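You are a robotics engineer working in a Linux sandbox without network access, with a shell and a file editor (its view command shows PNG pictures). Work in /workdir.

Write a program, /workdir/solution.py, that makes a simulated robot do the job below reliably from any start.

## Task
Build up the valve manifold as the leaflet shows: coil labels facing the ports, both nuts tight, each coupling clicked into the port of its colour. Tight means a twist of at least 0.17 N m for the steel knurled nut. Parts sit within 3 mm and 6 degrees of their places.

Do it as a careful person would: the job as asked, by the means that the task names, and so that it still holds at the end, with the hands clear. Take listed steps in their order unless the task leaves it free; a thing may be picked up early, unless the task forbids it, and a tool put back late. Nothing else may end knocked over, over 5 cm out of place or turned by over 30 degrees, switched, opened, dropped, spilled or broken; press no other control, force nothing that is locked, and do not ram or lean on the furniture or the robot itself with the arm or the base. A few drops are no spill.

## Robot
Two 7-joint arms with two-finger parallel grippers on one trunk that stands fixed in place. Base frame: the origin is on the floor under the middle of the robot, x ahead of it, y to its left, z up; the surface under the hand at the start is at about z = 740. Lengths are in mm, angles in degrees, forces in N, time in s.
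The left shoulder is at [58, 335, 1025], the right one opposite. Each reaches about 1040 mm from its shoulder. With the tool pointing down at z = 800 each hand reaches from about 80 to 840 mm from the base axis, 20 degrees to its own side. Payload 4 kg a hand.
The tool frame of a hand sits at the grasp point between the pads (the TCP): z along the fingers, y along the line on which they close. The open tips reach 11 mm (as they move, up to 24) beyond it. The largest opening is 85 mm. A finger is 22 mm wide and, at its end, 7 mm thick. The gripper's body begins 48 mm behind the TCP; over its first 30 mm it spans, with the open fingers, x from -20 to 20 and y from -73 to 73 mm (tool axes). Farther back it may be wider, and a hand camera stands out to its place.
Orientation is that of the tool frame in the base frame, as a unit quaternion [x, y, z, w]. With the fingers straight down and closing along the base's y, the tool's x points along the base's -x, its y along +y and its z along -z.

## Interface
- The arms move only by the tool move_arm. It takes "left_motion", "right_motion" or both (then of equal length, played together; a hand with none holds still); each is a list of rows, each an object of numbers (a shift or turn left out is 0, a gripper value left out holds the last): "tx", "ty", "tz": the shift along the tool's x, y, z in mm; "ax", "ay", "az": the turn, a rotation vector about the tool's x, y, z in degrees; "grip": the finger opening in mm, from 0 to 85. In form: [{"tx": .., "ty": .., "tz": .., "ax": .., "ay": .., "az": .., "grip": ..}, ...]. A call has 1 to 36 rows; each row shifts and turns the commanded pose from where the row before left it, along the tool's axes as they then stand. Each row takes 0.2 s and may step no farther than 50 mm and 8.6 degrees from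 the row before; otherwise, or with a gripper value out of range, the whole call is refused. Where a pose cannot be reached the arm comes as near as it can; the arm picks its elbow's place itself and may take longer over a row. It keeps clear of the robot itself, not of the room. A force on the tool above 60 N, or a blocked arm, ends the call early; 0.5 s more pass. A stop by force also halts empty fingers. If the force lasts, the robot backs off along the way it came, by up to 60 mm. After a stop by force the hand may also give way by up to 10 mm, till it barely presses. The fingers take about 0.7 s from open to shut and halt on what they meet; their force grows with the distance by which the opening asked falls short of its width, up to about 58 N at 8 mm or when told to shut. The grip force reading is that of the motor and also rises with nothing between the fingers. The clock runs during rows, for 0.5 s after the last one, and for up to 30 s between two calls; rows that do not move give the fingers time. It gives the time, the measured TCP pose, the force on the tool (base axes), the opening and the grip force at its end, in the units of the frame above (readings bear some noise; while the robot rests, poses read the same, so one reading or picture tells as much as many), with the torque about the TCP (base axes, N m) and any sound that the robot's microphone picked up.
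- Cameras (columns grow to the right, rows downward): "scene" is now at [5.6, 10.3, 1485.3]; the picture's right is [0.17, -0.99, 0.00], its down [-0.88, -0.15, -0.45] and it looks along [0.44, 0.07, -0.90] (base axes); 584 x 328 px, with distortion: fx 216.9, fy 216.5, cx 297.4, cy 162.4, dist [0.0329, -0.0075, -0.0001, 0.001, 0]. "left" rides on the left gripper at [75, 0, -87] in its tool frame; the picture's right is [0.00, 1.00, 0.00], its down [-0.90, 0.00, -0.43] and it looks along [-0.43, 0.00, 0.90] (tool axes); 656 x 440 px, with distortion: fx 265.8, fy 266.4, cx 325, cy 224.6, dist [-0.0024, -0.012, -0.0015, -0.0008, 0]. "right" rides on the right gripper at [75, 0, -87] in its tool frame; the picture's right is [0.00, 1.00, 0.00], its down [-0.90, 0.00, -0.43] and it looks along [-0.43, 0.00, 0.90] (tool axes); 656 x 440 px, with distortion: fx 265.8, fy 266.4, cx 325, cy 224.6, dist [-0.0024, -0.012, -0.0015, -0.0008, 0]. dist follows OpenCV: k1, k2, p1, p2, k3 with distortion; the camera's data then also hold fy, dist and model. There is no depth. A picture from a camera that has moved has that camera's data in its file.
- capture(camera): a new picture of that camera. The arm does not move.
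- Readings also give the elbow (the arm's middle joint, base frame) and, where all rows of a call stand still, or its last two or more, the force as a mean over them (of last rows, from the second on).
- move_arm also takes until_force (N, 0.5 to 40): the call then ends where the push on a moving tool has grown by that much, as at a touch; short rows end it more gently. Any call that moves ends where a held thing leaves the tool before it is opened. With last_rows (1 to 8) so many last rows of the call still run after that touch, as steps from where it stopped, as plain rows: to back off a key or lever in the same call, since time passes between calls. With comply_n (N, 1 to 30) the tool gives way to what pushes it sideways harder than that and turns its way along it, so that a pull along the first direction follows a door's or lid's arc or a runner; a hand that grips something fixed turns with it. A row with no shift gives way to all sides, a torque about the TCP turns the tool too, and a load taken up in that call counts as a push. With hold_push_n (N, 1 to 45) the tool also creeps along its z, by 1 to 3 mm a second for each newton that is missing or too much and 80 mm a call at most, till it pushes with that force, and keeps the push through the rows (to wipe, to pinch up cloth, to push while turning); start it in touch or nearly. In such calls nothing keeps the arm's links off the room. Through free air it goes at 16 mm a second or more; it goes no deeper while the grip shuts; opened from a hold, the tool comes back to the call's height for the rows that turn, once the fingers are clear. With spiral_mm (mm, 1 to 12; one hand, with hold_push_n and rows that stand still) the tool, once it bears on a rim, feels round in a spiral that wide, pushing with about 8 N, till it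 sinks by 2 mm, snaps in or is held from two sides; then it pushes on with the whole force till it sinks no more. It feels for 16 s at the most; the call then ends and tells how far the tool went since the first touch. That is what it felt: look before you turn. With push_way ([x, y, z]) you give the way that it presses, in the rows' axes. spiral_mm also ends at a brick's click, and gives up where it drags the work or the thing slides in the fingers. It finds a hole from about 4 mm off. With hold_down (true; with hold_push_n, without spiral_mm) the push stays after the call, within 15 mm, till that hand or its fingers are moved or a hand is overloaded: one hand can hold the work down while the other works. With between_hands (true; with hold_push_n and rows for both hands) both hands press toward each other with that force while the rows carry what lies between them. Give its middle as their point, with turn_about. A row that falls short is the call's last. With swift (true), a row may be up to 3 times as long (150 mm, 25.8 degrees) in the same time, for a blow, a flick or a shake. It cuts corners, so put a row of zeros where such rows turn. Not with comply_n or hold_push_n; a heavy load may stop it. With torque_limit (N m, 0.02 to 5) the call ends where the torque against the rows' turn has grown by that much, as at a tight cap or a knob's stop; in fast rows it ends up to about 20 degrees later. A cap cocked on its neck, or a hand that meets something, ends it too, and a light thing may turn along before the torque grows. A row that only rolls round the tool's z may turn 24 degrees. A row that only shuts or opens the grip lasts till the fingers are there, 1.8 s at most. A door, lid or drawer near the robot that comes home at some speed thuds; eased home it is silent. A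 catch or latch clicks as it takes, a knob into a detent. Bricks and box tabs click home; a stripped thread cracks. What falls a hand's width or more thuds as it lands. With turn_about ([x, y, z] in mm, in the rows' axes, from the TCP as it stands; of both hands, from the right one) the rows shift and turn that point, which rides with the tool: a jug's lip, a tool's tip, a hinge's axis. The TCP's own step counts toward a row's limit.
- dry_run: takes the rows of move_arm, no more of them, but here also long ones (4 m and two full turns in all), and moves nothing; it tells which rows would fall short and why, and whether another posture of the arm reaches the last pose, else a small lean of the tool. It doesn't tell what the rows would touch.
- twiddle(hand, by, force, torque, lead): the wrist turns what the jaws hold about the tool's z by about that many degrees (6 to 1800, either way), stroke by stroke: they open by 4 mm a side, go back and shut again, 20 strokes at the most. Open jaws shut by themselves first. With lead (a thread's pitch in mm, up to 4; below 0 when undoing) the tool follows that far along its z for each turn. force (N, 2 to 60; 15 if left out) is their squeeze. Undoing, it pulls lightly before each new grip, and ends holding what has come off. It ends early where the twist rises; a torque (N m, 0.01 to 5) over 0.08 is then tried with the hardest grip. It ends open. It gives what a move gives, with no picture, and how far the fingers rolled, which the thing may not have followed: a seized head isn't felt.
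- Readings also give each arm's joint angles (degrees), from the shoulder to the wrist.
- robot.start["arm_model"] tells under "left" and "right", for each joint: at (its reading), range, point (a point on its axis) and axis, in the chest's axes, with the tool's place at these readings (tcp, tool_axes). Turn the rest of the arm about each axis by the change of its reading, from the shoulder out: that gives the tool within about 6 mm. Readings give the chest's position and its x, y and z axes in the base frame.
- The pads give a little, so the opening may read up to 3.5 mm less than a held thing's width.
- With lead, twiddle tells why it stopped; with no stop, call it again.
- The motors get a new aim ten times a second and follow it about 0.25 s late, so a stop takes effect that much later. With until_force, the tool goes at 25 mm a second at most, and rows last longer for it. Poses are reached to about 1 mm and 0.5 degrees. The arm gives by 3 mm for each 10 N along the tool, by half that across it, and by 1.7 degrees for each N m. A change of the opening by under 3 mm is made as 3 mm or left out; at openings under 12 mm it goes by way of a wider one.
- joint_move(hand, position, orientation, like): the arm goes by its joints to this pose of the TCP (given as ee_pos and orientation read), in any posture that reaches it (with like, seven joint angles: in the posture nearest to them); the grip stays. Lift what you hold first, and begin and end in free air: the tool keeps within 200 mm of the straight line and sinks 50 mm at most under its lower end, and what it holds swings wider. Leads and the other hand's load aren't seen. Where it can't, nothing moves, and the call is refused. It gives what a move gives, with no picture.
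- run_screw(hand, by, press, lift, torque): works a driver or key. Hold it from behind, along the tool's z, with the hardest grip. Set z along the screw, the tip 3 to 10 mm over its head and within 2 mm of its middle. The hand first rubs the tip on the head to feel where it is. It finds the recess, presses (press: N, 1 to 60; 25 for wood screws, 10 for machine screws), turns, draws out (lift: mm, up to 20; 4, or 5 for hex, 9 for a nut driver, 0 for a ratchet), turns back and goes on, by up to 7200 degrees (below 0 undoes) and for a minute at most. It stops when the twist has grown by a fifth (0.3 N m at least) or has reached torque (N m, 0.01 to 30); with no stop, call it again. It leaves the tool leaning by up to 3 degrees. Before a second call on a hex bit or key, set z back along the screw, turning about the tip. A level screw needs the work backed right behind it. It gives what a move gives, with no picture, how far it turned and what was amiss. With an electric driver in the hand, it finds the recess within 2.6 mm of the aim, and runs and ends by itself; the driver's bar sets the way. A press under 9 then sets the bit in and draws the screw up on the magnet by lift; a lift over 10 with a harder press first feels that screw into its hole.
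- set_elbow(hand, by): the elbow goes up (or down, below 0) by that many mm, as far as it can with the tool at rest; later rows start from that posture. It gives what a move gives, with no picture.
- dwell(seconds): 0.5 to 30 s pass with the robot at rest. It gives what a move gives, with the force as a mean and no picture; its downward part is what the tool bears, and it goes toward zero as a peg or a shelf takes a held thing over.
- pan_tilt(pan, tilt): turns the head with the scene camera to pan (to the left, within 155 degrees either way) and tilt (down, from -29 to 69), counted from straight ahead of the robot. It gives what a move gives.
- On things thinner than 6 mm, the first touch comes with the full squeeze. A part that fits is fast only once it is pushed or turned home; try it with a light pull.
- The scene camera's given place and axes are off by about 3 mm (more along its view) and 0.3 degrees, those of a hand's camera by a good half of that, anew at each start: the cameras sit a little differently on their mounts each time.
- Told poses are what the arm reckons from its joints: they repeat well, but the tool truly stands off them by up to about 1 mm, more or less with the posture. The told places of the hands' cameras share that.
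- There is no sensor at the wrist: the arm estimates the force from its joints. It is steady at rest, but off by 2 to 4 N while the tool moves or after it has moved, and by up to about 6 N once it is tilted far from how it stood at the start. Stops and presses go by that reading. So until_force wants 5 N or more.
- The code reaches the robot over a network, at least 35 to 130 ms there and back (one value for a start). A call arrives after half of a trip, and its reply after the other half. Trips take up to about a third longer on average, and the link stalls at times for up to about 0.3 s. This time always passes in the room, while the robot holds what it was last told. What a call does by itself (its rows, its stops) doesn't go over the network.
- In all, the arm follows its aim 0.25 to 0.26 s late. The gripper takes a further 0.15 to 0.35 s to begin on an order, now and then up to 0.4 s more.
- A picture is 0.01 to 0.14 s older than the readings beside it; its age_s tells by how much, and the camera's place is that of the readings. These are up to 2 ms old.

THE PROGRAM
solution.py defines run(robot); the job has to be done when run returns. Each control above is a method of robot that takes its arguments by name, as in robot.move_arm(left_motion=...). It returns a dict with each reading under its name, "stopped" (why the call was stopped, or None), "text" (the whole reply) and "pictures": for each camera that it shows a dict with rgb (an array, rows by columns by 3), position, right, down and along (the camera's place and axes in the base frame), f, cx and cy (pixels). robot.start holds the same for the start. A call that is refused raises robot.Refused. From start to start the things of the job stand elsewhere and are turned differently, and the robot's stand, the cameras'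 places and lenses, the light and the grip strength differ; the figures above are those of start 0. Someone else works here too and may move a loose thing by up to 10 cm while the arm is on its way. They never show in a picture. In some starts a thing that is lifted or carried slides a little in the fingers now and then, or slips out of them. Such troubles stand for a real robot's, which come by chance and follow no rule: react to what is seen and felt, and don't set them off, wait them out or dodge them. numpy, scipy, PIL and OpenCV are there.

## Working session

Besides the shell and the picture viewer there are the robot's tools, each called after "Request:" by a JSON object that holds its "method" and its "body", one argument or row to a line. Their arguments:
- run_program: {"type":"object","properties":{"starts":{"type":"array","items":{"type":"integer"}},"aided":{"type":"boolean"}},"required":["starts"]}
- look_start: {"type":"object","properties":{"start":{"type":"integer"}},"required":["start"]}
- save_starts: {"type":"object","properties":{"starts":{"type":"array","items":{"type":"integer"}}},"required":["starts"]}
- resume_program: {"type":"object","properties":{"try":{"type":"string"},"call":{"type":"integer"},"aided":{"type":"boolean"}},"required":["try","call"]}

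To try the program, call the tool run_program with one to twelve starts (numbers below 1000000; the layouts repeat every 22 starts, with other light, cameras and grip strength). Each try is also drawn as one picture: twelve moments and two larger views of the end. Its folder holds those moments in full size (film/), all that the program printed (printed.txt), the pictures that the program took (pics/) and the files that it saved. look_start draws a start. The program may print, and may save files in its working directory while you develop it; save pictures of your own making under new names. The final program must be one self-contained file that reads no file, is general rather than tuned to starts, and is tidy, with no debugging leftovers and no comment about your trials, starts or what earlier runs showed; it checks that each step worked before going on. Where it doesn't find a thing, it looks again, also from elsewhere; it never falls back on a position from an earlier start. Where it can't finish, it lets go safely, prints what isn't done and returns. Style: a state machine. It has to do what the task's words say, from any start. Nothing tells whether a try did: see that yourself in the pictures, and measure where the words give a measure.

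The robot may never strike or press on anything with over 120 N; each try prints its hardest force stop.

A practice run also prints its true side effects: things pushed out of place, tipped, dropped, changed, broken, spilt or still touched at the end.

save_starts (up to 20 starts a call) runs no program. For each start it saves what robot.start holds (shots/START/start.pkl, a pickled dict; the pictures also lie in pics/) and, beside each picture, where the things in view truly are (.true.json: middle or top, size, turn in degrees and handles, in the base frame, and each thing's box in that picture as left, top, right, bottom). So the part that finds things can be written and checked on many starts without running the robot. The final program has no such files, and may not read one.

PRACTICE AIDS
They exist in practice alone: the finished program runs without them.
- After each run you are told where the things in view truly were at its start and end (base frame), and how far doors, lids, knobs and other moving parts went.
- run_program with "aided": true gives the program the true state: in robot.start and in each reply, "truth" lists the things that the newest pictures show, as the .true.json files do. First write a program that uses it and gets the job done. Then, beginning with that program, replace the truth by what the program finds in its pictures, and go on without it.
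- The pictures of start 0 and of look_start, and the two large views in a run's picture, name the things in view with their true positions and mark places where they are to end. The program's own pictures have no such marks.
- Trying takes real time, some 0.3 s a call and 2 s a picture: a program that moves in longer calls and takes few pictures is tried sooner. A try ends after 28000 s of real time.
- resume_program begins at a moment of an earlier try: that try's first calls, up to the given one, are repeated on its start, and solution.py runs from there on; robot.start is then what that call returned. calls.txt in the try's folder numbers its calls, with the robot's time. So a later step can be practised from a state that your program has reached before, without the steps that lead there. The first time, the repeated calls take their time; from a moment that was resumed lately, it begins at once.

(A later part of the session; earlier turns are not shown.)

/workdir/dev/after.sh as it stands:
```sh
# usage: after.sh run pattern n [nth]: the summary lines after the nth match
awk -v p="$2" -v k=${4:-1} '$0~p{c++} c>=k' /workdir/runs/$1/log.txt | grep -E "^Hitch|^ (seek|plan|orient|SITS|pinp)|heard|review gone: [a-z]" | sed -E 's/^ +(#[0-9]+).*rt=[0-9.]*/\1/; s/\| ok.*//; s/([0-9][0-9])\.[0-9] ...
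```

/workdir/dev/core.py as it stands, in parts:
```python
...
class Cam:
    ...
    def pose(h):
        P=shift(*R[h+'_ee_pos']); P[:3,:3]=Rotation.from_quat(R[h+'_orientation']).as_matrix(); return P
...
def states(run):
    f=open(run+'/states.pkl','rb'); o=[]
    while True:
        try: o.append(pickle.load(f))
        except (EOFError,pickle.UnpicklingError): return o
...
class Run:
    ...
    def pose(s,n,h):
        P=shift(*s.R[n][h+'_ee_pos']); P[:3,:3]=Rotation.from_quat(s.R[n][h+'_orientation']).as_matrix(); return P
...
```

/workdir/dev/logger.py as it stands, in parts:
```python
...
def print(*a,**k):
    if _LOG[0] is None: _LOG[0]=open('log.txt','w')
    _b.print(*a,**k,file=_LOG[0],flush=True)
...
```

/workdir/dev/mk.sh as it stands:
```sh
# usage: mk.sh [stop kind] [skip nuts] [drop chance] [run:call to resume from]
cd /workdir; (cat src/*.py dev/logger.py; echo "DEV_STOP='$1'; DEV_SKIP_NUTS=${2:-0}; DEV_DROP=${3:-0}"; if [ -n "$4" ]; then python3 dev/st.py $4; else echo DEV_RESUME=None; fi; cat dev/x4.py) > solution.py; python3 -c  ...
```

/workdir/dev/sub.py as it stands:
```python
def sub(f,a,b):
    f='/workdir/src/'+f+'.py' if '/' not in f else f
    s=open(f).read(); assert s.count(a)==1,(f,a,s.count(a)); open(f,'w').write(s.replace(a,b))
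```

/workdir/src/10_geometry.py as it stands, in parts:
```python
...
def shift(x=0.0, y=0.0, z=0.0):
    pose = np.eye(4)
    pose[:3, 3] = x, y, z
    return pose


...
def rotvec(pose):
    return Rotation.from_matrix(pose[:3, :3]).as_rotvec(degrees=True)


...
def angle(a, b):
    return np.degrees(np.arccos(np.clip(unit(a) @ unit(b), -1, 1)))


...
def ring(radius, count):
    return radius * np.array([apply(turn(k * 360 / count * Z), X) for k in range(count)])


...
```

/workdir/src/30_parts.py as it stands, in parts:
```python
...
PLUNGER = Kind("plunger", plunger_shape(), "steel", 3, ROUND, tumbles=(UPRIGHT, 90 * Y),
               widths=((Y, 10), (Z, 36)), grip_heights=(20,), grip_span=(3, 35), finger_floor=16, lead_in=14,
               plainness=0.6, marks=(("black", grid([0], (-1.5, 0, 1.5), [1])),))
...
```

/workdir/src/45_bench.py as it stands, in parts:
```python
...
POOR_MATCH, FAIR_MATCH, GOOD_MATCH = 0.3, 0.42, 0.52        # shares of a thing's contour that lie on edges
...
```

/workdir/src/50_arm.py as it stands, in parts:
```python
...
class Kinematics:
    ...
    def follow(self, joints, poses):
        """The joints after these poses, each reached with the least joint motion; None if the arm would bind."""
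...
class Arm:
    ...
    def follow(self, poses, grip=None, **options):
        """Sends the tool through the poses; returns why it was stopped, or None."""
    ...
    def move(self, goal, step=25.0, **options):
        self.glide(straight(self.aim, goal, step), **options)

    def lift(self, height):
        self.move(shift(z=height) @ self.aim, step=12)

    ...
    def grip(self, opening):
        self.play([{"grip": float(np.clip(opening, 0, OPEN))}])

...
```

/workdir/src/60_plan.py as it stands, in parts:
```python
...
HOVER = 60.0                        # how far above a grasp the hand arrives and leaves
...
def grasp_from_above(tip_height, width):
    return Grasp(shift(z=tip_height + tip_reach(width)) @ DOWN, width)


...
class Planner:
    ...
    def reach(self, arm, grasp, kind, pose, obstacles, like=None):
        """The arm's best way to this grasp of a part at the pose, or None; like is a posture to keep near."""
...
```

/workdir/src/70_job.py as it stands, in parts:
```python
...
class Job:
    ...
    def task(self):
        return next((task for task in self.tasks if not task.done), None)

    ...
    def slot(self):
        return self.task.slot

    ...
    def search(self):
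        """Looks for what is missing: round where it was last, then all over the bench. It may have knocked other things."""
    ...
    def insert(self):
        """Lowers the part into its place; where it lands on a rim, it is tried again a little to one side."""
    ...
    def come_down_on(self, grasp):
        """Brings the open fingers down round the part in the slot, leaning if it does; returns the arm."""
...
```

```bash
cd /workdir; f(){ sed -E 's/ T=\[[^]]*\]//; s/ j=\[[^]]*\]//; s/ rt=[0-9.]*//; s/ t=[0-9.]*//; s/ g=[0-9.]*//; s/^ *//' | cut -c1-110; }; grep -B30 -m1 "did not click" runs/027_start312/log.txt | f; echo; grep -B18 -m1 "did not click" runs/027_start313/log.txt | f
```

```text
as_seen [572.8,-263.7,767.0] [0.4,0.6,0.5]
SITS True 1 green coupling 0.59 [0.2,0.3,-0.0] [2.3,3.9,-0.1]
== press click in green coupling
#416  r {29} p=[571.9,-263.8,885.9] yaw=-179.9 tilt=0.3 F=[0.0,1.3,0.2] o=24.5
#417 capture right pic128
review gone: | ok: red :0.42 blue:0.39
as_seen [573.2,-263.5,766.9] [0.9,0.8,0.4]
#418  r {5} p=[573.3,-263.4,847.7] yaw=-179.9 tilt=0.3 F=[-1.1,2.2,-0.5] o=24.5
#419  r {7,until_force: 12.0} p=[573.2,-263.3,826.4] yaw=-179.9 tilt=0.3 F=[0.4,1.3,-1.0] o=24.5
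lower short -0.1 lat [0.0,0.2]
#420  r {1} p=[573.3,-263.3,826.3] yaw=-179.9 tilt=0.3 F=[0.4,1.5,-1.0] o=7.7
#421  r {2} p=[573.3,-263.3,826.3] yaw=-179.9 tilt=0.3 F=[0.4,1.6,-1.0] o=7.7
#422  r {1} p=[573.3,-263.3,826.3] yaw=-179.9 tilt=0.3 F=[-0.7,1.3,2.5] o=7.7
#423  r {1} p=[573.6,-263.2,826.2] yaw=-179.9 tilt=0.3 F=[-1.6,1.2,6.9] o=7.7
#424  r {1} p=[573.8,-263.0,826.2] yaw=-179.9 tilt=0.3 F=[-1.0,1.3,9.6] o=7.7
#425  r {1} p=[574.4,-263.2,826.1] yaw=-179.9 tilt=0.4 F=[-1.1,1.5,13.9] o=7.7
#426  r {1} p=[575.0,-262.8,824.2] yaw=-179.8 tilt=0.1 F=[0.6,1.0,15.2] o=7.7
#427  r {1} p=[574.8,-263.1,824.2] yaw=-180.1 tilt=0.5 F=[1.9,1.0,18.5] o=7.7
#428  r {1} p=[574.7,-263.0,824.2] yaw=-180.1 tilt=0.3 F=[2.9,0.5,22.0] o=7.7
#429  r {1} p=[573.0,-263.4,822.9] yaw=-179.7 tilt=0.4 F=[0.9,2.9,23.7] o=7.7
#430  r {1} p=[573.1,-263.2,822.2] yaw=-180.0 tilt=0.4 F=[-1.0,2.0,26.9] o=7.7
#431  r {1} p=[573.1,-263.3,822.2] yaw=-179.9 tilt=0.4 F=[-2.0,2.8,30.6] o=7.7
#432  r {1} p=[573.3,-263.5,821.4] yaw=-179.8 tilt=0.5 F=[-2.6,2.4,34.9] o=7.7
#433  r {1} p=[573.6,-263.4,821.1] yaw=-179.8 tilt=0.1 F=[-2.6,2.0,38.2] o=7.7
#434  r {1} p=[573.8,-263.3,821.0] yaw=-179.8 tilt=0.5 F=[-4.6,-0.1,42.1] o=7.7
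#435  r {1} p=[573.7,-263.4,821.0] yaw=-180.1 tilt=0.3 F=[-4.5,-0.6,44.5] o=7.7
#436  r {1} p=[573.3,-263.7,820.9] yaw=-180.1 tilt=0.4 F=[-6.5,-1.2,50.1] o=7.7
#437  r {4} p=[572.8,-264.1,820.9] yaw=-180.0 tilt=0.3 F=[-2.0,1.3,0.3] o=7.7
#438  r {1} p=[572.9,-263.0,821.0] yaw=-180.0 tilt=0.3 F=[0.5,1.3,0.7] o=24.8
#439  r {6} p=[573.1,-263.6,881.4] yaw=-180.0 tilt=0.3 F=[-0.3,0.2,-1.1] o=24.8
Hitch: the green coupling did not click

#378  r {1} p=[624.5,-162.9,826.8] yaw=-180.0 tilt=0.8 F=[-0.3,-0.8,9.6] o=7.6
#379  r {1} p=[623.8,-163.2,824.7] yaw=-179.9 tilt=0.1 F=[1.3,0.9,11.2] o=7.6
#380  r {1} p=[623.4,-163.7,824.6] yaw=-180.3 tilt=0.6 F=[1.6,1.4,16.1] o=7.6
#381  r {1} p=[623.7,-164.6,824.7] yaw=-179.7 tilt=0.2 F=[0.2,0.6,20.6] o=7.6
#382  r {1} p=[623.9,-164.2,824.5] yaw=-180.2 tilt=0.6 F=[-0.8,-0.4,23.1] o=7.6
#383  r {1} p=[623.8,-164.1,824.3] yaw=-180.3 tilt=0.7 F=[-1.3,-1.8,26.0] o=7.6
#384  r {1} p=[624.0,-163.5,824.3] yaw=-179.8 tilt=0.4 F=[0.3,-2.2,27.8] o=7.6
#385  r {1} p=[623.8,-163.1,824.0] yaw=-179.7 tilt=0.5 F=[-0.6,-1.8,32.1] o=7.6
#386  r {1} p=[623.8,-163.0,823.8] yaw=-180.1 tilt=0.7 F=[-0.4,-0.1,34.9] o=7.6
#387  r {1} p=[623.8,-163.0,823.6] yaw=-179.9 tilt=0.3 F=[0.3,1.2,36.6] o=7.6
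#388  r {1} p=[623.8,-164.0,823.1] yaw=-179.9 tilt=0.4 F=[-0.9,1.0,39.2] o=7.6
#389  r {1} p=[623.8,-164.1,823.0] yaw=-180.3 tilt=0.4 F=[-1.8,0.9,44.0] o=7.6
#390  r {1} p=[623.7,-164.0,822.9] yaw=-180.5 tilt=0.5 F=[-1.7,0.3,46.7] o=7.6
#391  r {1} p=[623.7,-164.2,822.9] yaw=-179.8 tilt=0.3 F=[-3.0,-0.6,49.0] o=7.6
#392  r {1} p=[623.6,-163.9,822.8] yaw=-179.8 tilt=0.6 F=[-3.1,-0.6,53.2] o=7.6
#393  r {4} p=[623.0,-163.9,823.0] yaw=-180.2 tilt=0.4 F=[-0.1,0.6,-0.3] o=7.6
#394  r {1} p=[623.0,-163.9,823.0] yaw=-180.2 tilt=0.3 F=[0.4,1.0,-0.1] o=24.8
#395  r {6} p=[622.5,-163.9,883.1] yaw=-180.2 tilt=0.4 F=[0.6,-1.1,-1.2] o=24.8
Hitch: the green coupling did not click
```

```bash
cd /workdir; cat > dev/t_press.py <<'E'
# per press: the (z,Fz) of the last steps, and how it ended
import re,glob,sys
import numpy as np
for f in sorted(sum([glob.glob(f'runs/{r}*/log.txt') for r in sys.argv[1:]],[])):
    st=None; P=[]
    for l in open(f):
        if l.startswith('=='):
            st=l.split()[1]
            if st=='press': P.append([l.split()[-2][0],[],0])
        m=re.search(r' ([lr]) \{1\} p=(\[[^]]*\]).* F=(\[[^]]*\]).* o=(\S+)',l)
        if m and st=='press' and float(m[4])<12: P[-1][1].append((eval(m[2]),eval(m[3]))); P[-1][2]+=('snap' in l); P[-1].append(m[1])
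    o=[]
    for k,S,snap,*h in P:
        F=np.array([s[1] for s in S]); F=F-F[0]; i=F[:,2].argmax()
        o.append(f"{k}{h[0].upper()}{F[i,2]:.0f}/{np.hypot(*F[i,:2]):.0f}"+('' if snap else f'!z{S[-1][0][2]:.0f}'))
    print(f.split('/')[1][-3:],*o,end=' | ')
E
python3 dev/t_press.py 021 022 027
```

```text
200 gR21/1 rR27/2 bR17/1 | 201 gR34/2 rR28/0 bR18/1 | 202 gR32/2 rR32/2 bR20/3 | 203 gR28/1 rR17/3 bR25/1 | 204 gR36/2 rR20/3 bR29/0 | 205 gR34/1 rR40/4 bR31/2 | 206 gR36/2 rR35/2 bR43/4 | 207 gR22/1 rR36/3 bR20/3 | 208 gR27/1 rR20/1 bR23/2 | 209 gR27/3 rR26/1 bR24/2 | 210 gR20/2 rR17/2 bR28/2 | 211 gR30/3 rR32/2 bR26/2 | 212 gR29/1 rR15/0 bR29/1 | 213 gR33/1 rR36/2 bR21/1 | 214 gR30/1 rR24/2 bR20/2 | 215 | 216 gR22/2 rR18/1 bR16/1 | 217 gR25/1 rR20/3 bR29/2 | 218 gR20/1 rR33/1 bR22/1 | 219 gR25/3 rR23/1 bR23/2 | 220 gR24/2 rR28/1 bR28/2 | 221 gR18/2 rR25/2 bL44/3 | 222 gR28/1 rR28/1 bR36/2 | 226 gR22/2 rL26/1 bR27/1 | 312 gR51/7!z821 gR53/4!z826 gR54/6!z826 gR51/2!z826 gR45/1 rR22/4 bR30/4 | 313 gR54/4!z823 gR37/2 rR17/2 bR26/2 | 314 gR33/5 rL32/3 bR23/2 | 315 | 316 gR28/4 rR25/4 bR28/3 | 317 gR28/2 rR31/1 bR32/1 | 318 gR22/2 rR27/1 bR33/1 | 319 gR18/1 rR22/2 bR26/3 | 320 gR27/2 rR22/4 bR17/2 | 321 gR27/2 rR21/2 bR20/1 | 322 gR29/2 rR38/1 bR27/2 | 323 gR29/1 rR27/3 bR23/2 | 
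```

```bash
cd /workdir; cat > /tmp/e.py <<'E'
import sys; sys.path.insert(0,'/workdir/dev')
from sub import sub
sub('50_arm','''so each step also sets the tool back on its line."""''','''so each step also sets the tool back on its line.
        What still sticks at the full force is rocked a little."""''')
sub('50_arm','''                break
        eased = line''','''                break
        if not snapped and not stopped:
            self.follow([self.aim @ shift(*nudge) for radius in (1.2, 2.2) for nudge in ring(radius, 10)])
            snapped = "snap" in self.link.readings["text"]
        eased = line''')
sub('30_parts','''               plainness=0.6, marks''','''               looseness=(12, 12, 0), plainness=0.6, marks''')
sub('60_plan','''NUT_GRASP = ''','''PLUNGER_GRASP = grasp_from_above(22, 10)
NUT_GRASP = ''')
sub('70_job','''        return part.match > FAIR_MATCH and off[2, 3] < 2.8 + slot.proud / 5 and abs(rotvec(off)[2]) < 4.5, part
''','''        askew = angle(off[:3, 2], Z) - self.task.hitches / 2 if slot.kind is PLUNGER else abs(rotvec(off)[2])
        return part.match > FAIR_MATCH and off[2, 3] < 2.8 + slot.proud / 5 and askew < 4.5, part
''')
sub('70_job','''        if part.match > FAIR_MATCH and self.task.first_state != self.choose:
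''','''        if part.match > FAIR_MATCH and slot.kind is PLUNGER and part.pose[2, 3] < slot.seat[2, 3] + 7:
            return self.straighten
        if part.match > FAIR_MATCH and self.task.first_state != self.choose:
''')
sub('70_job','''    def turn_nut(self''','''    def straighten(self):
        """Stands a plunger upright that is wedged aslant in its seat."""
        arm = self.come_down_on(PLUNGER_GRASP)
        arm.grip(0)
        arm.move(self.reach.tool, step=4)
        arm.grip(self.reach.opening)
        arm.lift(HOVER)
        self.task.hitches += 1
        return self.resume

    def turn_nut(self''')
E
python3 /tmp/e.py; grep -n "def ring" -A4 src/10_geometry.py; python3 - <<'E'
import sys; sys.path.insert(0,'/workdir/dev')
from core import *
print([(s['n'],s['state']) for s in states('runs/027_start315') if 100<s['n']<110],[(s['n'],s['state']) for s in states('runs/027_start312') if 412<s['n']<418],[(s['n'],s['state']) for s in states('runs/027_start313') if 360<s['n']<378])
E
bash dev/mk.sh coil 0 0 027_start315:106
```

```text
60:def ring(radius, count):
61-    return radius * np.array([apply(turn(k * 360 / count * Z), X) for k in range(count)])
62-
63-
64-def grid(*axes):
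[(105, 'verify'), (106, 'examine')] [(414, 'verify'), (415, 'press')] [(366, 'verify'), (367, 'press')]
```

```bash
cd /workdir && ls && wc -l src/*.py && tail -30 solution.py
```

```text
dev
pics
runs
shots
solution.py
solution_clean_021.py
solution_clean_026.py
src
src_bak_016
src_bak_017
src_bak_020
src_bak_021
src_bak_026
start0
view
    14 src/00_head.py
   214 src/10_geometry.py
    55 src/20_gripper.py
   144 src/30_parts.py
   254 src/40_vision.py
   240 src/45_bench.py
   258 src/50_arm.py
   172 src/55_travel.py
   261 src/60_plan.py
   456 src/70_job.py
  2068 total
                        thing=s.transfer and (s.transfer.thing.kind.name,s.transfer.thing.pose),home=s.transfer and s.transfer.home,arm=s.transfer and s.transfer.pick.arm.name,slot=sl and sl.place,ports=s.bench.ports,done=[t.done for t in s.tasks],proud=[t.proud for t in s.slots],aims={a.name:a.aim for a in s.arms}),_REAL['f']); _REAL['f'].flush()
                    if sl and sl.kind.name==DEV_STOP and name=='choose': return None
                    if DEV_SKIP_NUTS and name in('run_down','tighten'): return s.next_task
                    if DEV_DROP and name=='carry' and _REAL['rng'].random()<DEV_DROP and s.task.hitches<2: _REAL['drop']=_REAL['rng'].random()
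                    try: return f(s)
                    finally: _REAL['drop']=None
                return g
            setattr(Job,name,mk(f,name))
    glide=Arm.glide
    def dglide(s,poses,**k):
        j=_REAL['job']
        if _REAL.get('drop') is None or s is not j.transfer.pick.arm: return glide(s,poses,**k)
        glide(s,poses[:1+int(_REAL['drop']*len(poses))],**k); s.grip(s.opening+12); s.grip(0); raise Hitch('DEV DROP '+j.transfer.thing.kind.name+_f(s.pose[:3,3]))
    Arm.glide=dglide
_states()
def _restore(job,st):
    B=job.bench; K={k.name:k for k in KINDS}; M=np.array(st['block'][0])
    B.manifold=[Body(sh,np.array(p)) for sh,p in zip((BLOCK,STUD,STUD),st['block'])]; B.leaflet=[Body(LEAFLET,np.array(p)) for p in st['leaflet']]; B.height=M[2,3]-30; B.wall=M[1,3]+700; B.ports=st['ports']; B.area=M[:2,3]+(-380,-520),M[:2,3]+(260,540)
    for k,p,f in st['things']: t=Thing(K[k],np.array(p)); t.fitted=f; B.things.append(t)
    for a in job.arms: a.camera.pose=np.array(st['cams'][a.name]); a.aim=np.array(st['aims'][a.name])
    job.pilot.mark_lanes(); job.list_tasks()
    for t,d in zip(job.tasks,st['done']): t.done=d
    for sl,p in zip(job.slots,st['proud']): sl.proud=p; sl.thing=next((t for t in B.things if t.fitted and t.kind is sl.kind and norm((t.pose-sl.seat)[:2,3])<8),None)
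def run(robot):
    r=_REAL['r']=Logged(robot); _REAL['f']=open('states.pkl','wb'); job=_REAL['job']=Job(r); _REAL['rng']=np.random.default_rng()
    if DEV_RESUME: _restore(job,DEV_RESUME)
    try: job.run()
    except Exception:
        import traceback; print(traceback.format_exc()); _b.print(traceback.format_exc()[-400:])
    _b.print('tasks left',sum(not t.done for t in job.tasks),'hitches',sum(t.hitches for t in job.tasks))
```

```bash
cd /workdir && cat src/70_job.py
```

```text
# ---------------------------------------------------------------- the job

SURVEY_XS, SURVEY_YS = (380, 510, 640), (-570, -400, -230, -60, 110, 280)
OVERTRAVEL = 8.0                    # a part is sent this far past its place, so that it is sure to land
TAPS = sorted(grid(np.arange(-3, 4) * 1.8, (-1.5, 0, 1.5), [0]), key=lambda tap: norm(tap * (1, 1.9, 0)))[:17]
ENOUGH_EVIDENCE = 0.2
NUT_TORQUE = 0.3                    # N m; tight is 0.17
CLICK_FORCE = 45.0                  # N, the most that a push fit needs
MOST_HITCHES, MOST_MOVES = 10, 25   # in one task


def square(point, half):
    return point[:2] - half, point[:2] + half


@dataclass(eq=False)
class Slot:
    """A part's place on the manifold."""
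    kind: Kind
    seat: np.ndarray
    stand_off: float = 0.0          # how far above the seat the part is set on, to be screwed or pushed home
    proud: float = 0.0              # how far above the seat it stands now
    thing: Thing = None

    @property
    def place(self):
        return shift(z=self.proud if self.thing else self.stand_off) @ self.seat


@dataclass(eq=False)
class Task:
    verb: str
    slot: Slot
    first_state: object
    hitches: int = 0
    moves: int = 0
    done: bool = False


class Job:
    """The state machine: each state is a method that returns the next state."""

    def __init__(self, robot):
        link = Link(robot)
        self.arms = [Arm(link, "left"), Arm(link, "right")]
        self.bench = Bench()
        self.pilot = Pilot(self.arms, self.bench)
        self.planner = Planner(self.arms, self.bench)
        self.tasks = [Task("find the manifold", None, self.survey)]
        self.slots = []
        self.gone = []              # things that are no longer where they were
        self.transfer = None
        self.reach = None           # where a hand last went down among the parts
        self.load = None            # the part in the hand, in the tool's frame

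    @property
    def task(self):
        return next((task for task in self.tasks if not task.done), None)

    @property
    def slot(self):
        return self.task.slot

    def run(self):
        state = self.resume
        while state:
            try:
                state = state()
            except Hitch as hitch:
                print(f"Hitch: {hitch}")
                self.task.hitches += 1
                state = self.recover if self.task.hitches < 1.5 * MOST_HITCHES else self.finish

    def resume(self):
        if not self.task or self.task.hitches > MOST_HITCHES or self.task.moves > MOST_MOVES:
            return self.finish
        return self.search if self.gone else self.task.first_state

    def next_task(self):
        self.task.done, self.planner.failures, self.bench.clutter = True, [], []
        return self.resume

    # -- finding things

    def survey(self):
        bench, views = self.bench, []
        for offset in ((0, 0, 0), (-60, -80, 0)):
            views += self.pilot.look_over(grid(SURVEY_XS, SURVEY_YS, [bench.height]) + offset)
            for arm in self.arms:
                arm.camera.pose = MOUNT
                calibrate(arm.camera, [view for view in views if view.camera is arm.camera][:6], arm.opening)
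            bench.find_manifold(views)
            if bench.manifold:
                break
        else:
            raise Hitch("the manifold is not to be seen")
        bench.find_leaflet(views)
        self.pilot.mark_lanes()
        views += self.pilot.look_over(grid([bench.area[1][0] - 110], SURVEY_YS, [bench.height]))
        bench.find_leaflet(views)           # only the last views show where it ends
        self.sift(views, bench.area, tidy=True)
        self.list_tasks()
        return self.next_task

    def list_tasks(self):
        """The leaflet's steps, in its order."""
        block = self.bench.manifold[0].pose
        stack = [Slot(kind, block @ shift(0, y, z) @ turn(-90 * Z))
                 for kind, z in ((PLUNGER, -14), (TUBE, -5), (COIL, 0)) for y in STATIONS]
        stack.append(Slot(BAR, block @ shift(z=36) @ turn(90 * Z)))
        first, second = (Slot(NUT, block @ shift(0, y, 48), stand_off=6.2) for y in STUDS)
        couplings = [Slot(kind, block @ shift(PORT_X, self.bench.ports[kind.colour], -11.5), stand_off=8) for kind in COUPLINGS]
        self.slots = [*stack, first, second, *couplings]
        self.tasks += [Task("fit", slot, self.choose) for slot in stack]
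        self.tasks += [Task("fit", first, self.choose), Task("run down", first, self.run_down), Task("fit", second, self.choose)]
        self.tasks += [Task("tighten", slot, self.tighten) for slot in (second, first, second)]
        for slot in couplings:
            self.tasks += [Task("fit", slot, self.choose), Task("click in", slot, self.press)]
        self.tasks.append(Task("check the assembly", None, self.inspect))

    def sift(self, views, area, tidy=False):
        """Seeks the missing things in the views, and looks closer at those in doubt; after a mishap, that is all of them."""
        for thing in self.bench.seek(views, area, GOOD_MATCH if tidy else np.inf, tidy):
            if thing.kind in self.bench.missing() and self.bench.has_room_for(thing):
                nearby = square(thing.middle, thing.shape.reach + (110 if tidy else 35))
                self.bench.seek(self.pilot.look_round(thing, 190), nearby, FAIR_MATCH, tidy)

    def lose(self, thing):
        """Notes that a thing is no longer where it was."""
        self.bench.things = [other for other in self.bench.things if other is not thing]
        self.gone.append(thing)

    def doubt_coils(self, spot):
        """Has the bare coils near the spot looked at again: something that fell there may have turned them on their tubes."""
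        if not any(slot.thing for slot in self.slots if slot.kind is BAR):
            for task in self.tasks:
                task.done &= not (task.slot and task.slot.kind is COIL and norm(task.slot.seat[:3, 3] - spot) < 140)

    def search(self):
        """Looks for what is missing: round where it was last, then all over the bench. It may have knocked other things."""
        bench = self.bench
        if self.gone:
            last = np.r_[self.gone.pop().middle[:2], bench.height]
            points, area, then = last + ring(80, 5), square(last, 200), self.search
            self.doubt_coils(last)
            if bench.clutter and self.task.hitches % 2 == 0:        # what misled there may do so again
                return self.search
        else:
            wider = 0, 320 * (self.task.hitches % 2)                # a round part may roll to the bench's end
            (near, right), (far, left) = area = bench.area[0] - wider, bench.area[1]
            points = grid(np.linspace(near + 90, far - 90, 5), np.arange(right + 70, left, 153), [bench.height])
            points, then = points + ring(40, 5)[self.task.hitches % 5], self.resume
        if bench.missing():
            views = self.pilot.look_over(points, 235)
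            bench.review(views, area, FAIR_MATCH)
            self.sift(views, area)
        return then

    # -- moving a part

    def choose(self):
        if self.slot.thing:
            return self.examine
        kind = self.slot.kind
        self.transfer = self.planner.next_transfer(kind, self.slot.place)
        if not self.transfer:
            self.bench.clutter = [thing for thing in self.bench.loose() if thing.kind is kind]
            for thing in self.bench.clutter:
                self.lose(thing)
            raise Hitch(f"no {kind.name} is found within reach")
        self.task.moves += 1
        return self.approach if self.transfer.thing.sure else self.identify

    def identify(self):
        """Finds out from close by which end of a part is which."""
        thing = self.transfer.thing
        for distance in (150, 165, 180):
            self.bench.orient(thing, self.pilot.look_round(thing, distance))
            self.expect(thing)
            if thing.evidence > ENOUGH_EVIDENCE:
                break
        thing.sure = True
        return self.choose

    @property
    def least_match(self):
        """Under this a thing counts as gone; it sinks with each hitch, in case the thing only shows badly."""
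        return POOR_MATCH * 0.85 ** self.task.hitches

    def expect(self, thing):
        if thing.match < self.least_match * thing.kind.plainness:
            self.lose(thing)
            raise Hitch(f"the {thing.kind.name} is not where it was")

    def look_about(self):
        """Takes a picture, and checks that the things near the hand are where they were."""
        view = self.reach.arm.look(self.load)
        self.gone += self.bench.review([view], square(self.reach.tool[:3, 3], 125), self.least_match)
        return view

    def hover(self, reach):
        self.pilot.travel(reach.arm, reach.tool, HOVER, self.load, None if self.load else reach.opening)
        self.reach = reach
        return self.look_about()

    def approach(self):
        thing, pick = self.transfer.thing, self.transfer.pick
        arm, hold = pick.arm, inverse(thing.pose) @ pick.tool
        views = [self.hover(pick)]
        if self.gone:
            raise Hitch(f"the {self.gone[0].kind.name} is not where it was")
        for height in (25, 0):
            self.bench.pinpoint(thing, views)
            self.expect(thing)
            if self.planner.room(shift(z=2) @ thing.pose @ hold, pick.opening, self.bench.obstacles(but=thing)).min() < -1:
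                raise Hitch(f"there is no room for the fingers at the {thing.kind.name}")
            if arm.lower(shift(z=height) @ thing.pose @ hold, step=5) > 2.5:
                raise Hitch(f"the fingers met something over the {thing.kind.name}")
            views.append(arm.look())
        self.bench.pinpoint(thing, views)
        if thing.kind.plainness == 1:
            self.expect(thing)
        pick.tool = thing.pose @ hold
        return self.grasp

    def grasp(self):
        thing, pick = self.transfer.thing, self.transfer.pick
        self.bench.things.remove(thing)
        self.load = Body(thing.shape, inverse(pick.grasp.hold))
        pick.arm.grip(0)
        if not self.holds_part():
            if pick.arm.opening < 3 and thing.kind.colour == "steel":
                self.bench.clutter.append(copy(thing))
            raise Hitch(f"the fingers missed the {thing.kind.name}")
        miss = inverse(pick.arm.pose) @ pick.tool           # the pads take up what there is of it across them
        self.load.pose = twist((miss[0, 3], 0, miss[2, 3], 0, rotvec(miss)[1], 0)) @ self.load.pose
        pick.arm.lift(HOVER)
        return self.carry

    def holds_part(self):
        pick = self.transfer.pick
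        return abs(pick.arm.opening - pick.grasp.width) < (14 if pick.grasp.skewed else 2.5)

    def carry(self):
        put, kind = self.transfer.put, self.transfer.thing.kind
        view = self.hover(put)
        if not self.holds_part():
            raise Hitch(f"the {kind.name} has slipped out")
        if not self.transfer.home:
            return self.put_down
        if kind.lead_in < 10 and has_slid(view):            # so short a way in can't be felt without knowing the grasp
            raise Hitch(f"the {kind.name} has slid in the fingers")
        put.tool = self.bench.as_seen(put.tool @ inverse(put.grasp.hold), view) @ put.grasp.hold
        return self.insert

    def descend(self, height):
        """Brings the part in the hand to just over that height above its goal; returns the tool's pose at the goal."""
        put = self.transfer.put
        goal = put.tool @ inverse(self.load.pose @ put.grasp.hold)
        for spare in (10, 5):
            put.arm.move(shift(z=height + spare) @ goal, step=12)
        return goal

    def put_down(self):
        thing, put = self.transfer.thing, self.transfer.put
        put.arm.lower(shift(z=-OVERTRAVEL) @ self.descend(0), step=2)
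        self.let_go(put.tool @ inverse(put.grasp.hold))
        thing.sure = thing.evidence > 2 * ENOUGH_EVIDENCE
        self.look_about()
        return self.resume

    def insert(self):
        """Lowers the part into its place; where it lands on a rim, it is tried again a little to one side."""
        thing, arm, slot = self.transfer.thing, self.transfer.put.arm, self.slot
        goal = self.descend(thing.kind.lead_in)
        for tap in apply(turn((heading(goal[:3, 1]) - 90) * Z), TAPS):
            short = arm.lower(shift(*tap - OVERTRAVEL * Z) @ goal, step=2) - OVERTRAVEL
            if short < 2 - OVERTRAVEL and slot.stand_off:
                thing.sure, thing.evidence = False, -ENOUGH_EVIDENCE
                raise Hitch(f"the {thing.kind.name} goes in too far, as if it were upside down")
            if short < thing.kind.drop_in + min(1, self.task.hitches):
                slot.thing, slot.proud, thing.fitted = thing, slot.stand_off, True
                self.let_go(slot.place)
                return self.verify
            arm.lift(arm.pose[2, 3] - arm.aim[2, 3] + 5)
        raise Hitch(f"the {thing.kind.name} does not go into its place")

    def let_go(self, pose):
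        """Eases the push, opens the fingers and rises, leaving the part at that pose."""
        thing, put = self.transfer.thing, self.transfer.put
        put.arm.follow([shift(z=put.arm.pose[2, 3] - put.arm.aim[2, 3]) @ put.arm.aim])
        put.arm.grip(put.opening)
        thing.pose, self.load = pose, None
        self.bench.things.append(thing)
        put.arm.lift(HOVER)

    def sits(self, slot, views, rises=(0,)):
        """Whether the views show the slot's part in its place; and the part as they show it."""
        place = self.bench.as_seen(slot.place, views[0]) if views else slot.place
        part = self.bench.on_axis(slot.thing, place, views, rises)
        off = inverse(place) @ part.pose
        part.pose = slot.place @ off
        askew = angle(off[:3, 2], Z) - self.task.hitches / 2 if slot.kind is PLUNGER else abs(rotvec(off)[2])
        return part.match > FAIR_MATCH and off[2, 3] < 2.8 + slot.proud / 5 and askew < 4.5, part

    def verify(self):
        return self.next_task if self.sits(self.slot, [self.reach.arm.look()])[0] else self.examine

    def examine(self):
        """Looks from all sides at a part that may not be in its place. If it isn't, the work on it is done again."""
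        slot, thing = self.slot, self.slot.thing
        sits, part = self.sits(slot, self.pilot.look_round(thing), np.arange(0, 22, 3) - slot.proud)
        if sits:
            return self.next_task
        if part.match > FAIR_MATCH and slot.kind is PLUNGER and part.pose[2, 3] < slot.seat[2, 3] + 7:
            return self.straighten
        if part.match > FAIR_MATCH and self.task.first_state != self.choose:
            slot.proud, thing.pose = max(0, part.pose[2, 3] - slot.seat[2, 3]), part.pose
            raise Hitch(f"the {thing.kind.name} stands {slot.proud:.1f} mm over its seat")
        slot.thing, thing.fitted, thing.pose = None, False, part.pose
        for task in self.tasks:
            task.done &= task.slot is not slot
        if part.match <= FAIR_MATCH:
            self.lose(thing)
        raise Hitch(f"the {thing.kind.name} does not sit in its place")

    # -- fastening

    def come_down_on(self, grasp):
        """Brings the open fingers down round the part in the slot, leaning if it does; returns the arm."""
        slot = self.slot
        reach = cheapest(self.planner.reaches([grasp], slot.kind, slot.place, self.bench.obstacles(but=slot.thing)))
        if not reach:
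            raise Hitch(f"the {slot.kind.name} can't be reached from above")
        view, hold = self.hover(reach), inverse(slot.place) @ reach.tool
        place = self.bench.as_seen(slot.place, view)
        lean = rotvec(inverse(place) @ self.bench.on_axis(slot.thing, place, [view]).pose)
        reach.tool, goal = place @ hold, place @ turn(lean * (norm(lean) > 4)) @ hold
        reach.arm.move(shift(z=22) @ goal, step=12)
        if reach.arm.lower(goal, step=4) > 4:
            raise Hitch(f"the fingers met something over the {slot.kind.name}")
        return reach.arm

    def straighten(self):
        """Stands a plunger upright that is wedged aslant in its seat."""
        arm = self.come_down_on(PLUNGER_GRASP)
        arm.grip(0)
        arm.move(self.reach.tool, step=4)
        arm.grip(self.reach.opening)
        arm.lift(HOVER)
        self.task.hitches += 1
        return self.resume

    def turn_nut(self, arm, way):
        """Turns the nut down by about that many mm; tells whether it got tight.

        The hand creeps with each new grip, so it is set back on the nut after every few strokes."""
        slot, lowest = self.slot, self.reach.tool[:3, 3] - self.slot.proud * Z
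        for _ in range(9):
            rolled, tight = arm.twiddle(min(600, way / THREAD_PITCH * 360), NUT_TORQUE)
            way -= rolled / 360 * THREAD_PITCH
            slot.proud = 0 if tight else max(0, slot.proud - rolled / 360 * THREAD_PITCH)
            if tight or way < 0.2:
                break
            arm.grip(NUT_GRASP.width + 12)
            arm.move(shift(*lowest + slot.proud * Z - arm.aim[:3, 3]) @ arm.aim, step=3)
        slot.thing.pose = slot.place
        arm.lift(HOVER)
        return tight

    def run_down(self):
        """Leaves the nut a little short of the bar, which would tip if one nut were tight before the other is on."""
        self.turn_nut(self.come_down_on(NUT_GRASP), max(0.1, self.slot.proud - 0.7))
        return self.verify

    def tighten(self):
        if not self.turn_nut(self.come_down_on(NUT_GRASP), self.slot.proud + 3):
            raise Hitch("the nut does not get tight")
        return self.verify

    def press(self):
        """The finger tips, shut on the barb, stand the coupling upright and push on its shoulder till it clicks."""
        arm = self.come_down_on(BARB_GRASP)
        arm.grip(0)
        on_barb, clicked = abs(arm.opening - BARB_GRASP.width) < 3, False
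        if on_barb:
            arm.move(self.reach.tool, step=4)
            clicked = arm.push(CLICK_FORCE + 6)
        arm.grip(self.reach.opening)
        arm.lift(HOVER)
        if on_barb and not clicked and self.task.hitches < 3:
            raise Hitch(f"the {self.slot.kind.name} did not click")
        self.slot.proud, self.slot.thing.pose = 0, self.slot.seat
        return self.verify if clicked else self.examine

    # -- ending

    def inspect(self):
        views = self.pilot.look_over([apply(self.bench.manifold[0].pose, (PORT_X, y, 20)) for y in (110, 35, -35, -110)], 200)
        for slot in self.slots:
            if slot.kind not in (PLUNGER, TUBE) and not self.sits(slot, views)[0]:
                print(f"A {slot.kind.name} does not seem to sit in its place.")
        return self.next_task

    def back_off(self):
        """Raises any hand that is down among the parts."""
        for arm in self.arms:
            if not self.pilot.is_clear(arm, [arm.pose], self.load, margin=15):
                arm.lift(HOVER)

    def recover(self):
        """Gets the hands free and clear. A part still held is put down; one that fell is looked for."""
        transfer = self.transfer
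        if transfer:
            self.planner.failures.append(transfer.pick)
        if self.load and self.holds_part():
            self.back_off()
            aside = self.planner.set_aside(transfer.thing, [transfer.pick]) if transfer.home or transfer.put is transfer.pick else None
            self.transfer = aside or Transfer(0, transfer.thing, transfer.pick, transfer.pick, False)
            return self.carry
        if self.load:
            thing, arm = transfer.thing, transfer.pick.arm
            thing.pose, self.load = arm.pose @ self.load.pose, None
            arm.grip(min(transfer.pick.opening, transfer.put.opening))
            if transfer.home and norm((thing.pose - self.slot.place)[:2, 3]) < 12:
                self.slot.thing, self.slot.proud, thing.fitted = thing, self.slot.stand_off, True
                thing.pose = self.slot.place
                self.bench.things.append(thing)
                self.back_off()
                return self.examine
            self.lose(thing)
        elif self.reach and self.reach.arm.opening < self.reach.opening - 5:
            self.reach.arm.grip(self.reach.opening)
        self.back_off()
        return self.search if self.slots and self.task.hitches <= MOST_HITCHES else self.resume

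    def finish(self):
        """Lets go of what is still held, takes the hands away and tells how far the job got."""
        with suppress(Hitch):
            if self.load:
                arm = self.transfer.pick.arm
                arm.lower(shift(z=self.bench.height - arm.aim[2, 3]) @ arm.aim, step=4)
                self.let_go(arm.pose @ self.load.pose)
        for arm in self.arms:
            with suppress(Hitch):
                self.back_off()
                self.pilot.park(arm)
        for task in self.tasks:
            if not task.done:
                print(f"Not done: {task.verb} {task.slot.kind.name if task.slot else ''}")
        if not self.task:
            print("The manifold is built up.")


def run(robot):
    Job(robot).run()
```

Request:
{"method": "resume_program", "body": {
  "try": "027_start315",
  "call": 106,
  "aided": true
}}

```text
start 315: the program ran to its end; ended at 411 s after 107 calls; force stops 0; side effects: none; picture: runs/028_start315/film.png
truly, at the start (base frame, mm): valve plunger middle [512.0, 35.0, 758.0], turned -49.0 degrees; brass core tube middle [761.0, 38.0, 765.0], turned -21.0 degrees; black solenoid coil middle [568.0, -419.0, 758.0], turned -88.0 degrees; valve plunger middle [823.0, 97.0, 758.0], turned 111.0 degrees; brass core tube middle [412.0, -121.0, 765.0], turned 149.0 degrees; black solenoid coil middle [512.0, -224.0, 758.0], turned -98.0 degrees; valve plunger middle [482.0, -143.0, 758.0], turned 86.0 degrees; brass core tube middle [578.0, 193.0, 765.0], turned 70.0 degrees; black solenoid coil middle [688.0, -543.0, 758.0], turned 73.0 degrees; red clamp bar middle [736.0, -228.0, 746.0], turned 88.0 degrees; blue outlet coupling middle [693.0, 31.0, 748.0], turned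 -112.0 degrees; red outlet coupling middle [685.0, -36.0, 748.0], turned 50.0 degrees; green outlet coupling middle [514.0, -64.0, 748.0], turned -139.0 degrees; steel knurled nut middle [598.0, -369.0, 748.0], turned -160.0 degrees; steel knurled nut middle [690.0, -462.0, 748.0], turned -58.0 degrees; valve parts holder middle [605.0, 45.0, 749.0], turned -90.0 degrees
truly, at the end (base frame, mm): brass core tube middle [668.0, -210.0, 790.0], turned -21.0 degrees; black solenoid coil middle [568.0, -419.0, 758.0], turned -88.0 degrees; brass core tube middle [668.0, -155.0, 790.0], turned 134.0 degrees; black solenoid coil middle [512.0, -224.0, 758.0], turned -98.0 degrees; brass core tube middle [667.0, -264.0, 790.0], turned -19.0 degrees; black solenoid coil middle [688.0, -543.0, 758.0], turned 73.0 degrees; red clamp bar middle [386.0, 120.0, 746.0], turned 150.0 degrees; red outlet coupling middle [685.0, -36.0, 748.0], turned 50.0 degrees; green outlet coupling middle [514.0, -64.0, 748.0], turned -139.0 degrees; steel knurled nut middle [598.0, -369.0, 748.0], turned -160.0 degrees; steel knurled nut middle [690.0, -462.0, 748.0], turned -58.0 degrees; manifold leaflet middle [942.0, -184.0, 873.0], turned -100.0 degrees; valve parts holder middle [605.0, 45.0, 749.0], turned -90.0 degrees
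tasks left 17 hitches 1
```

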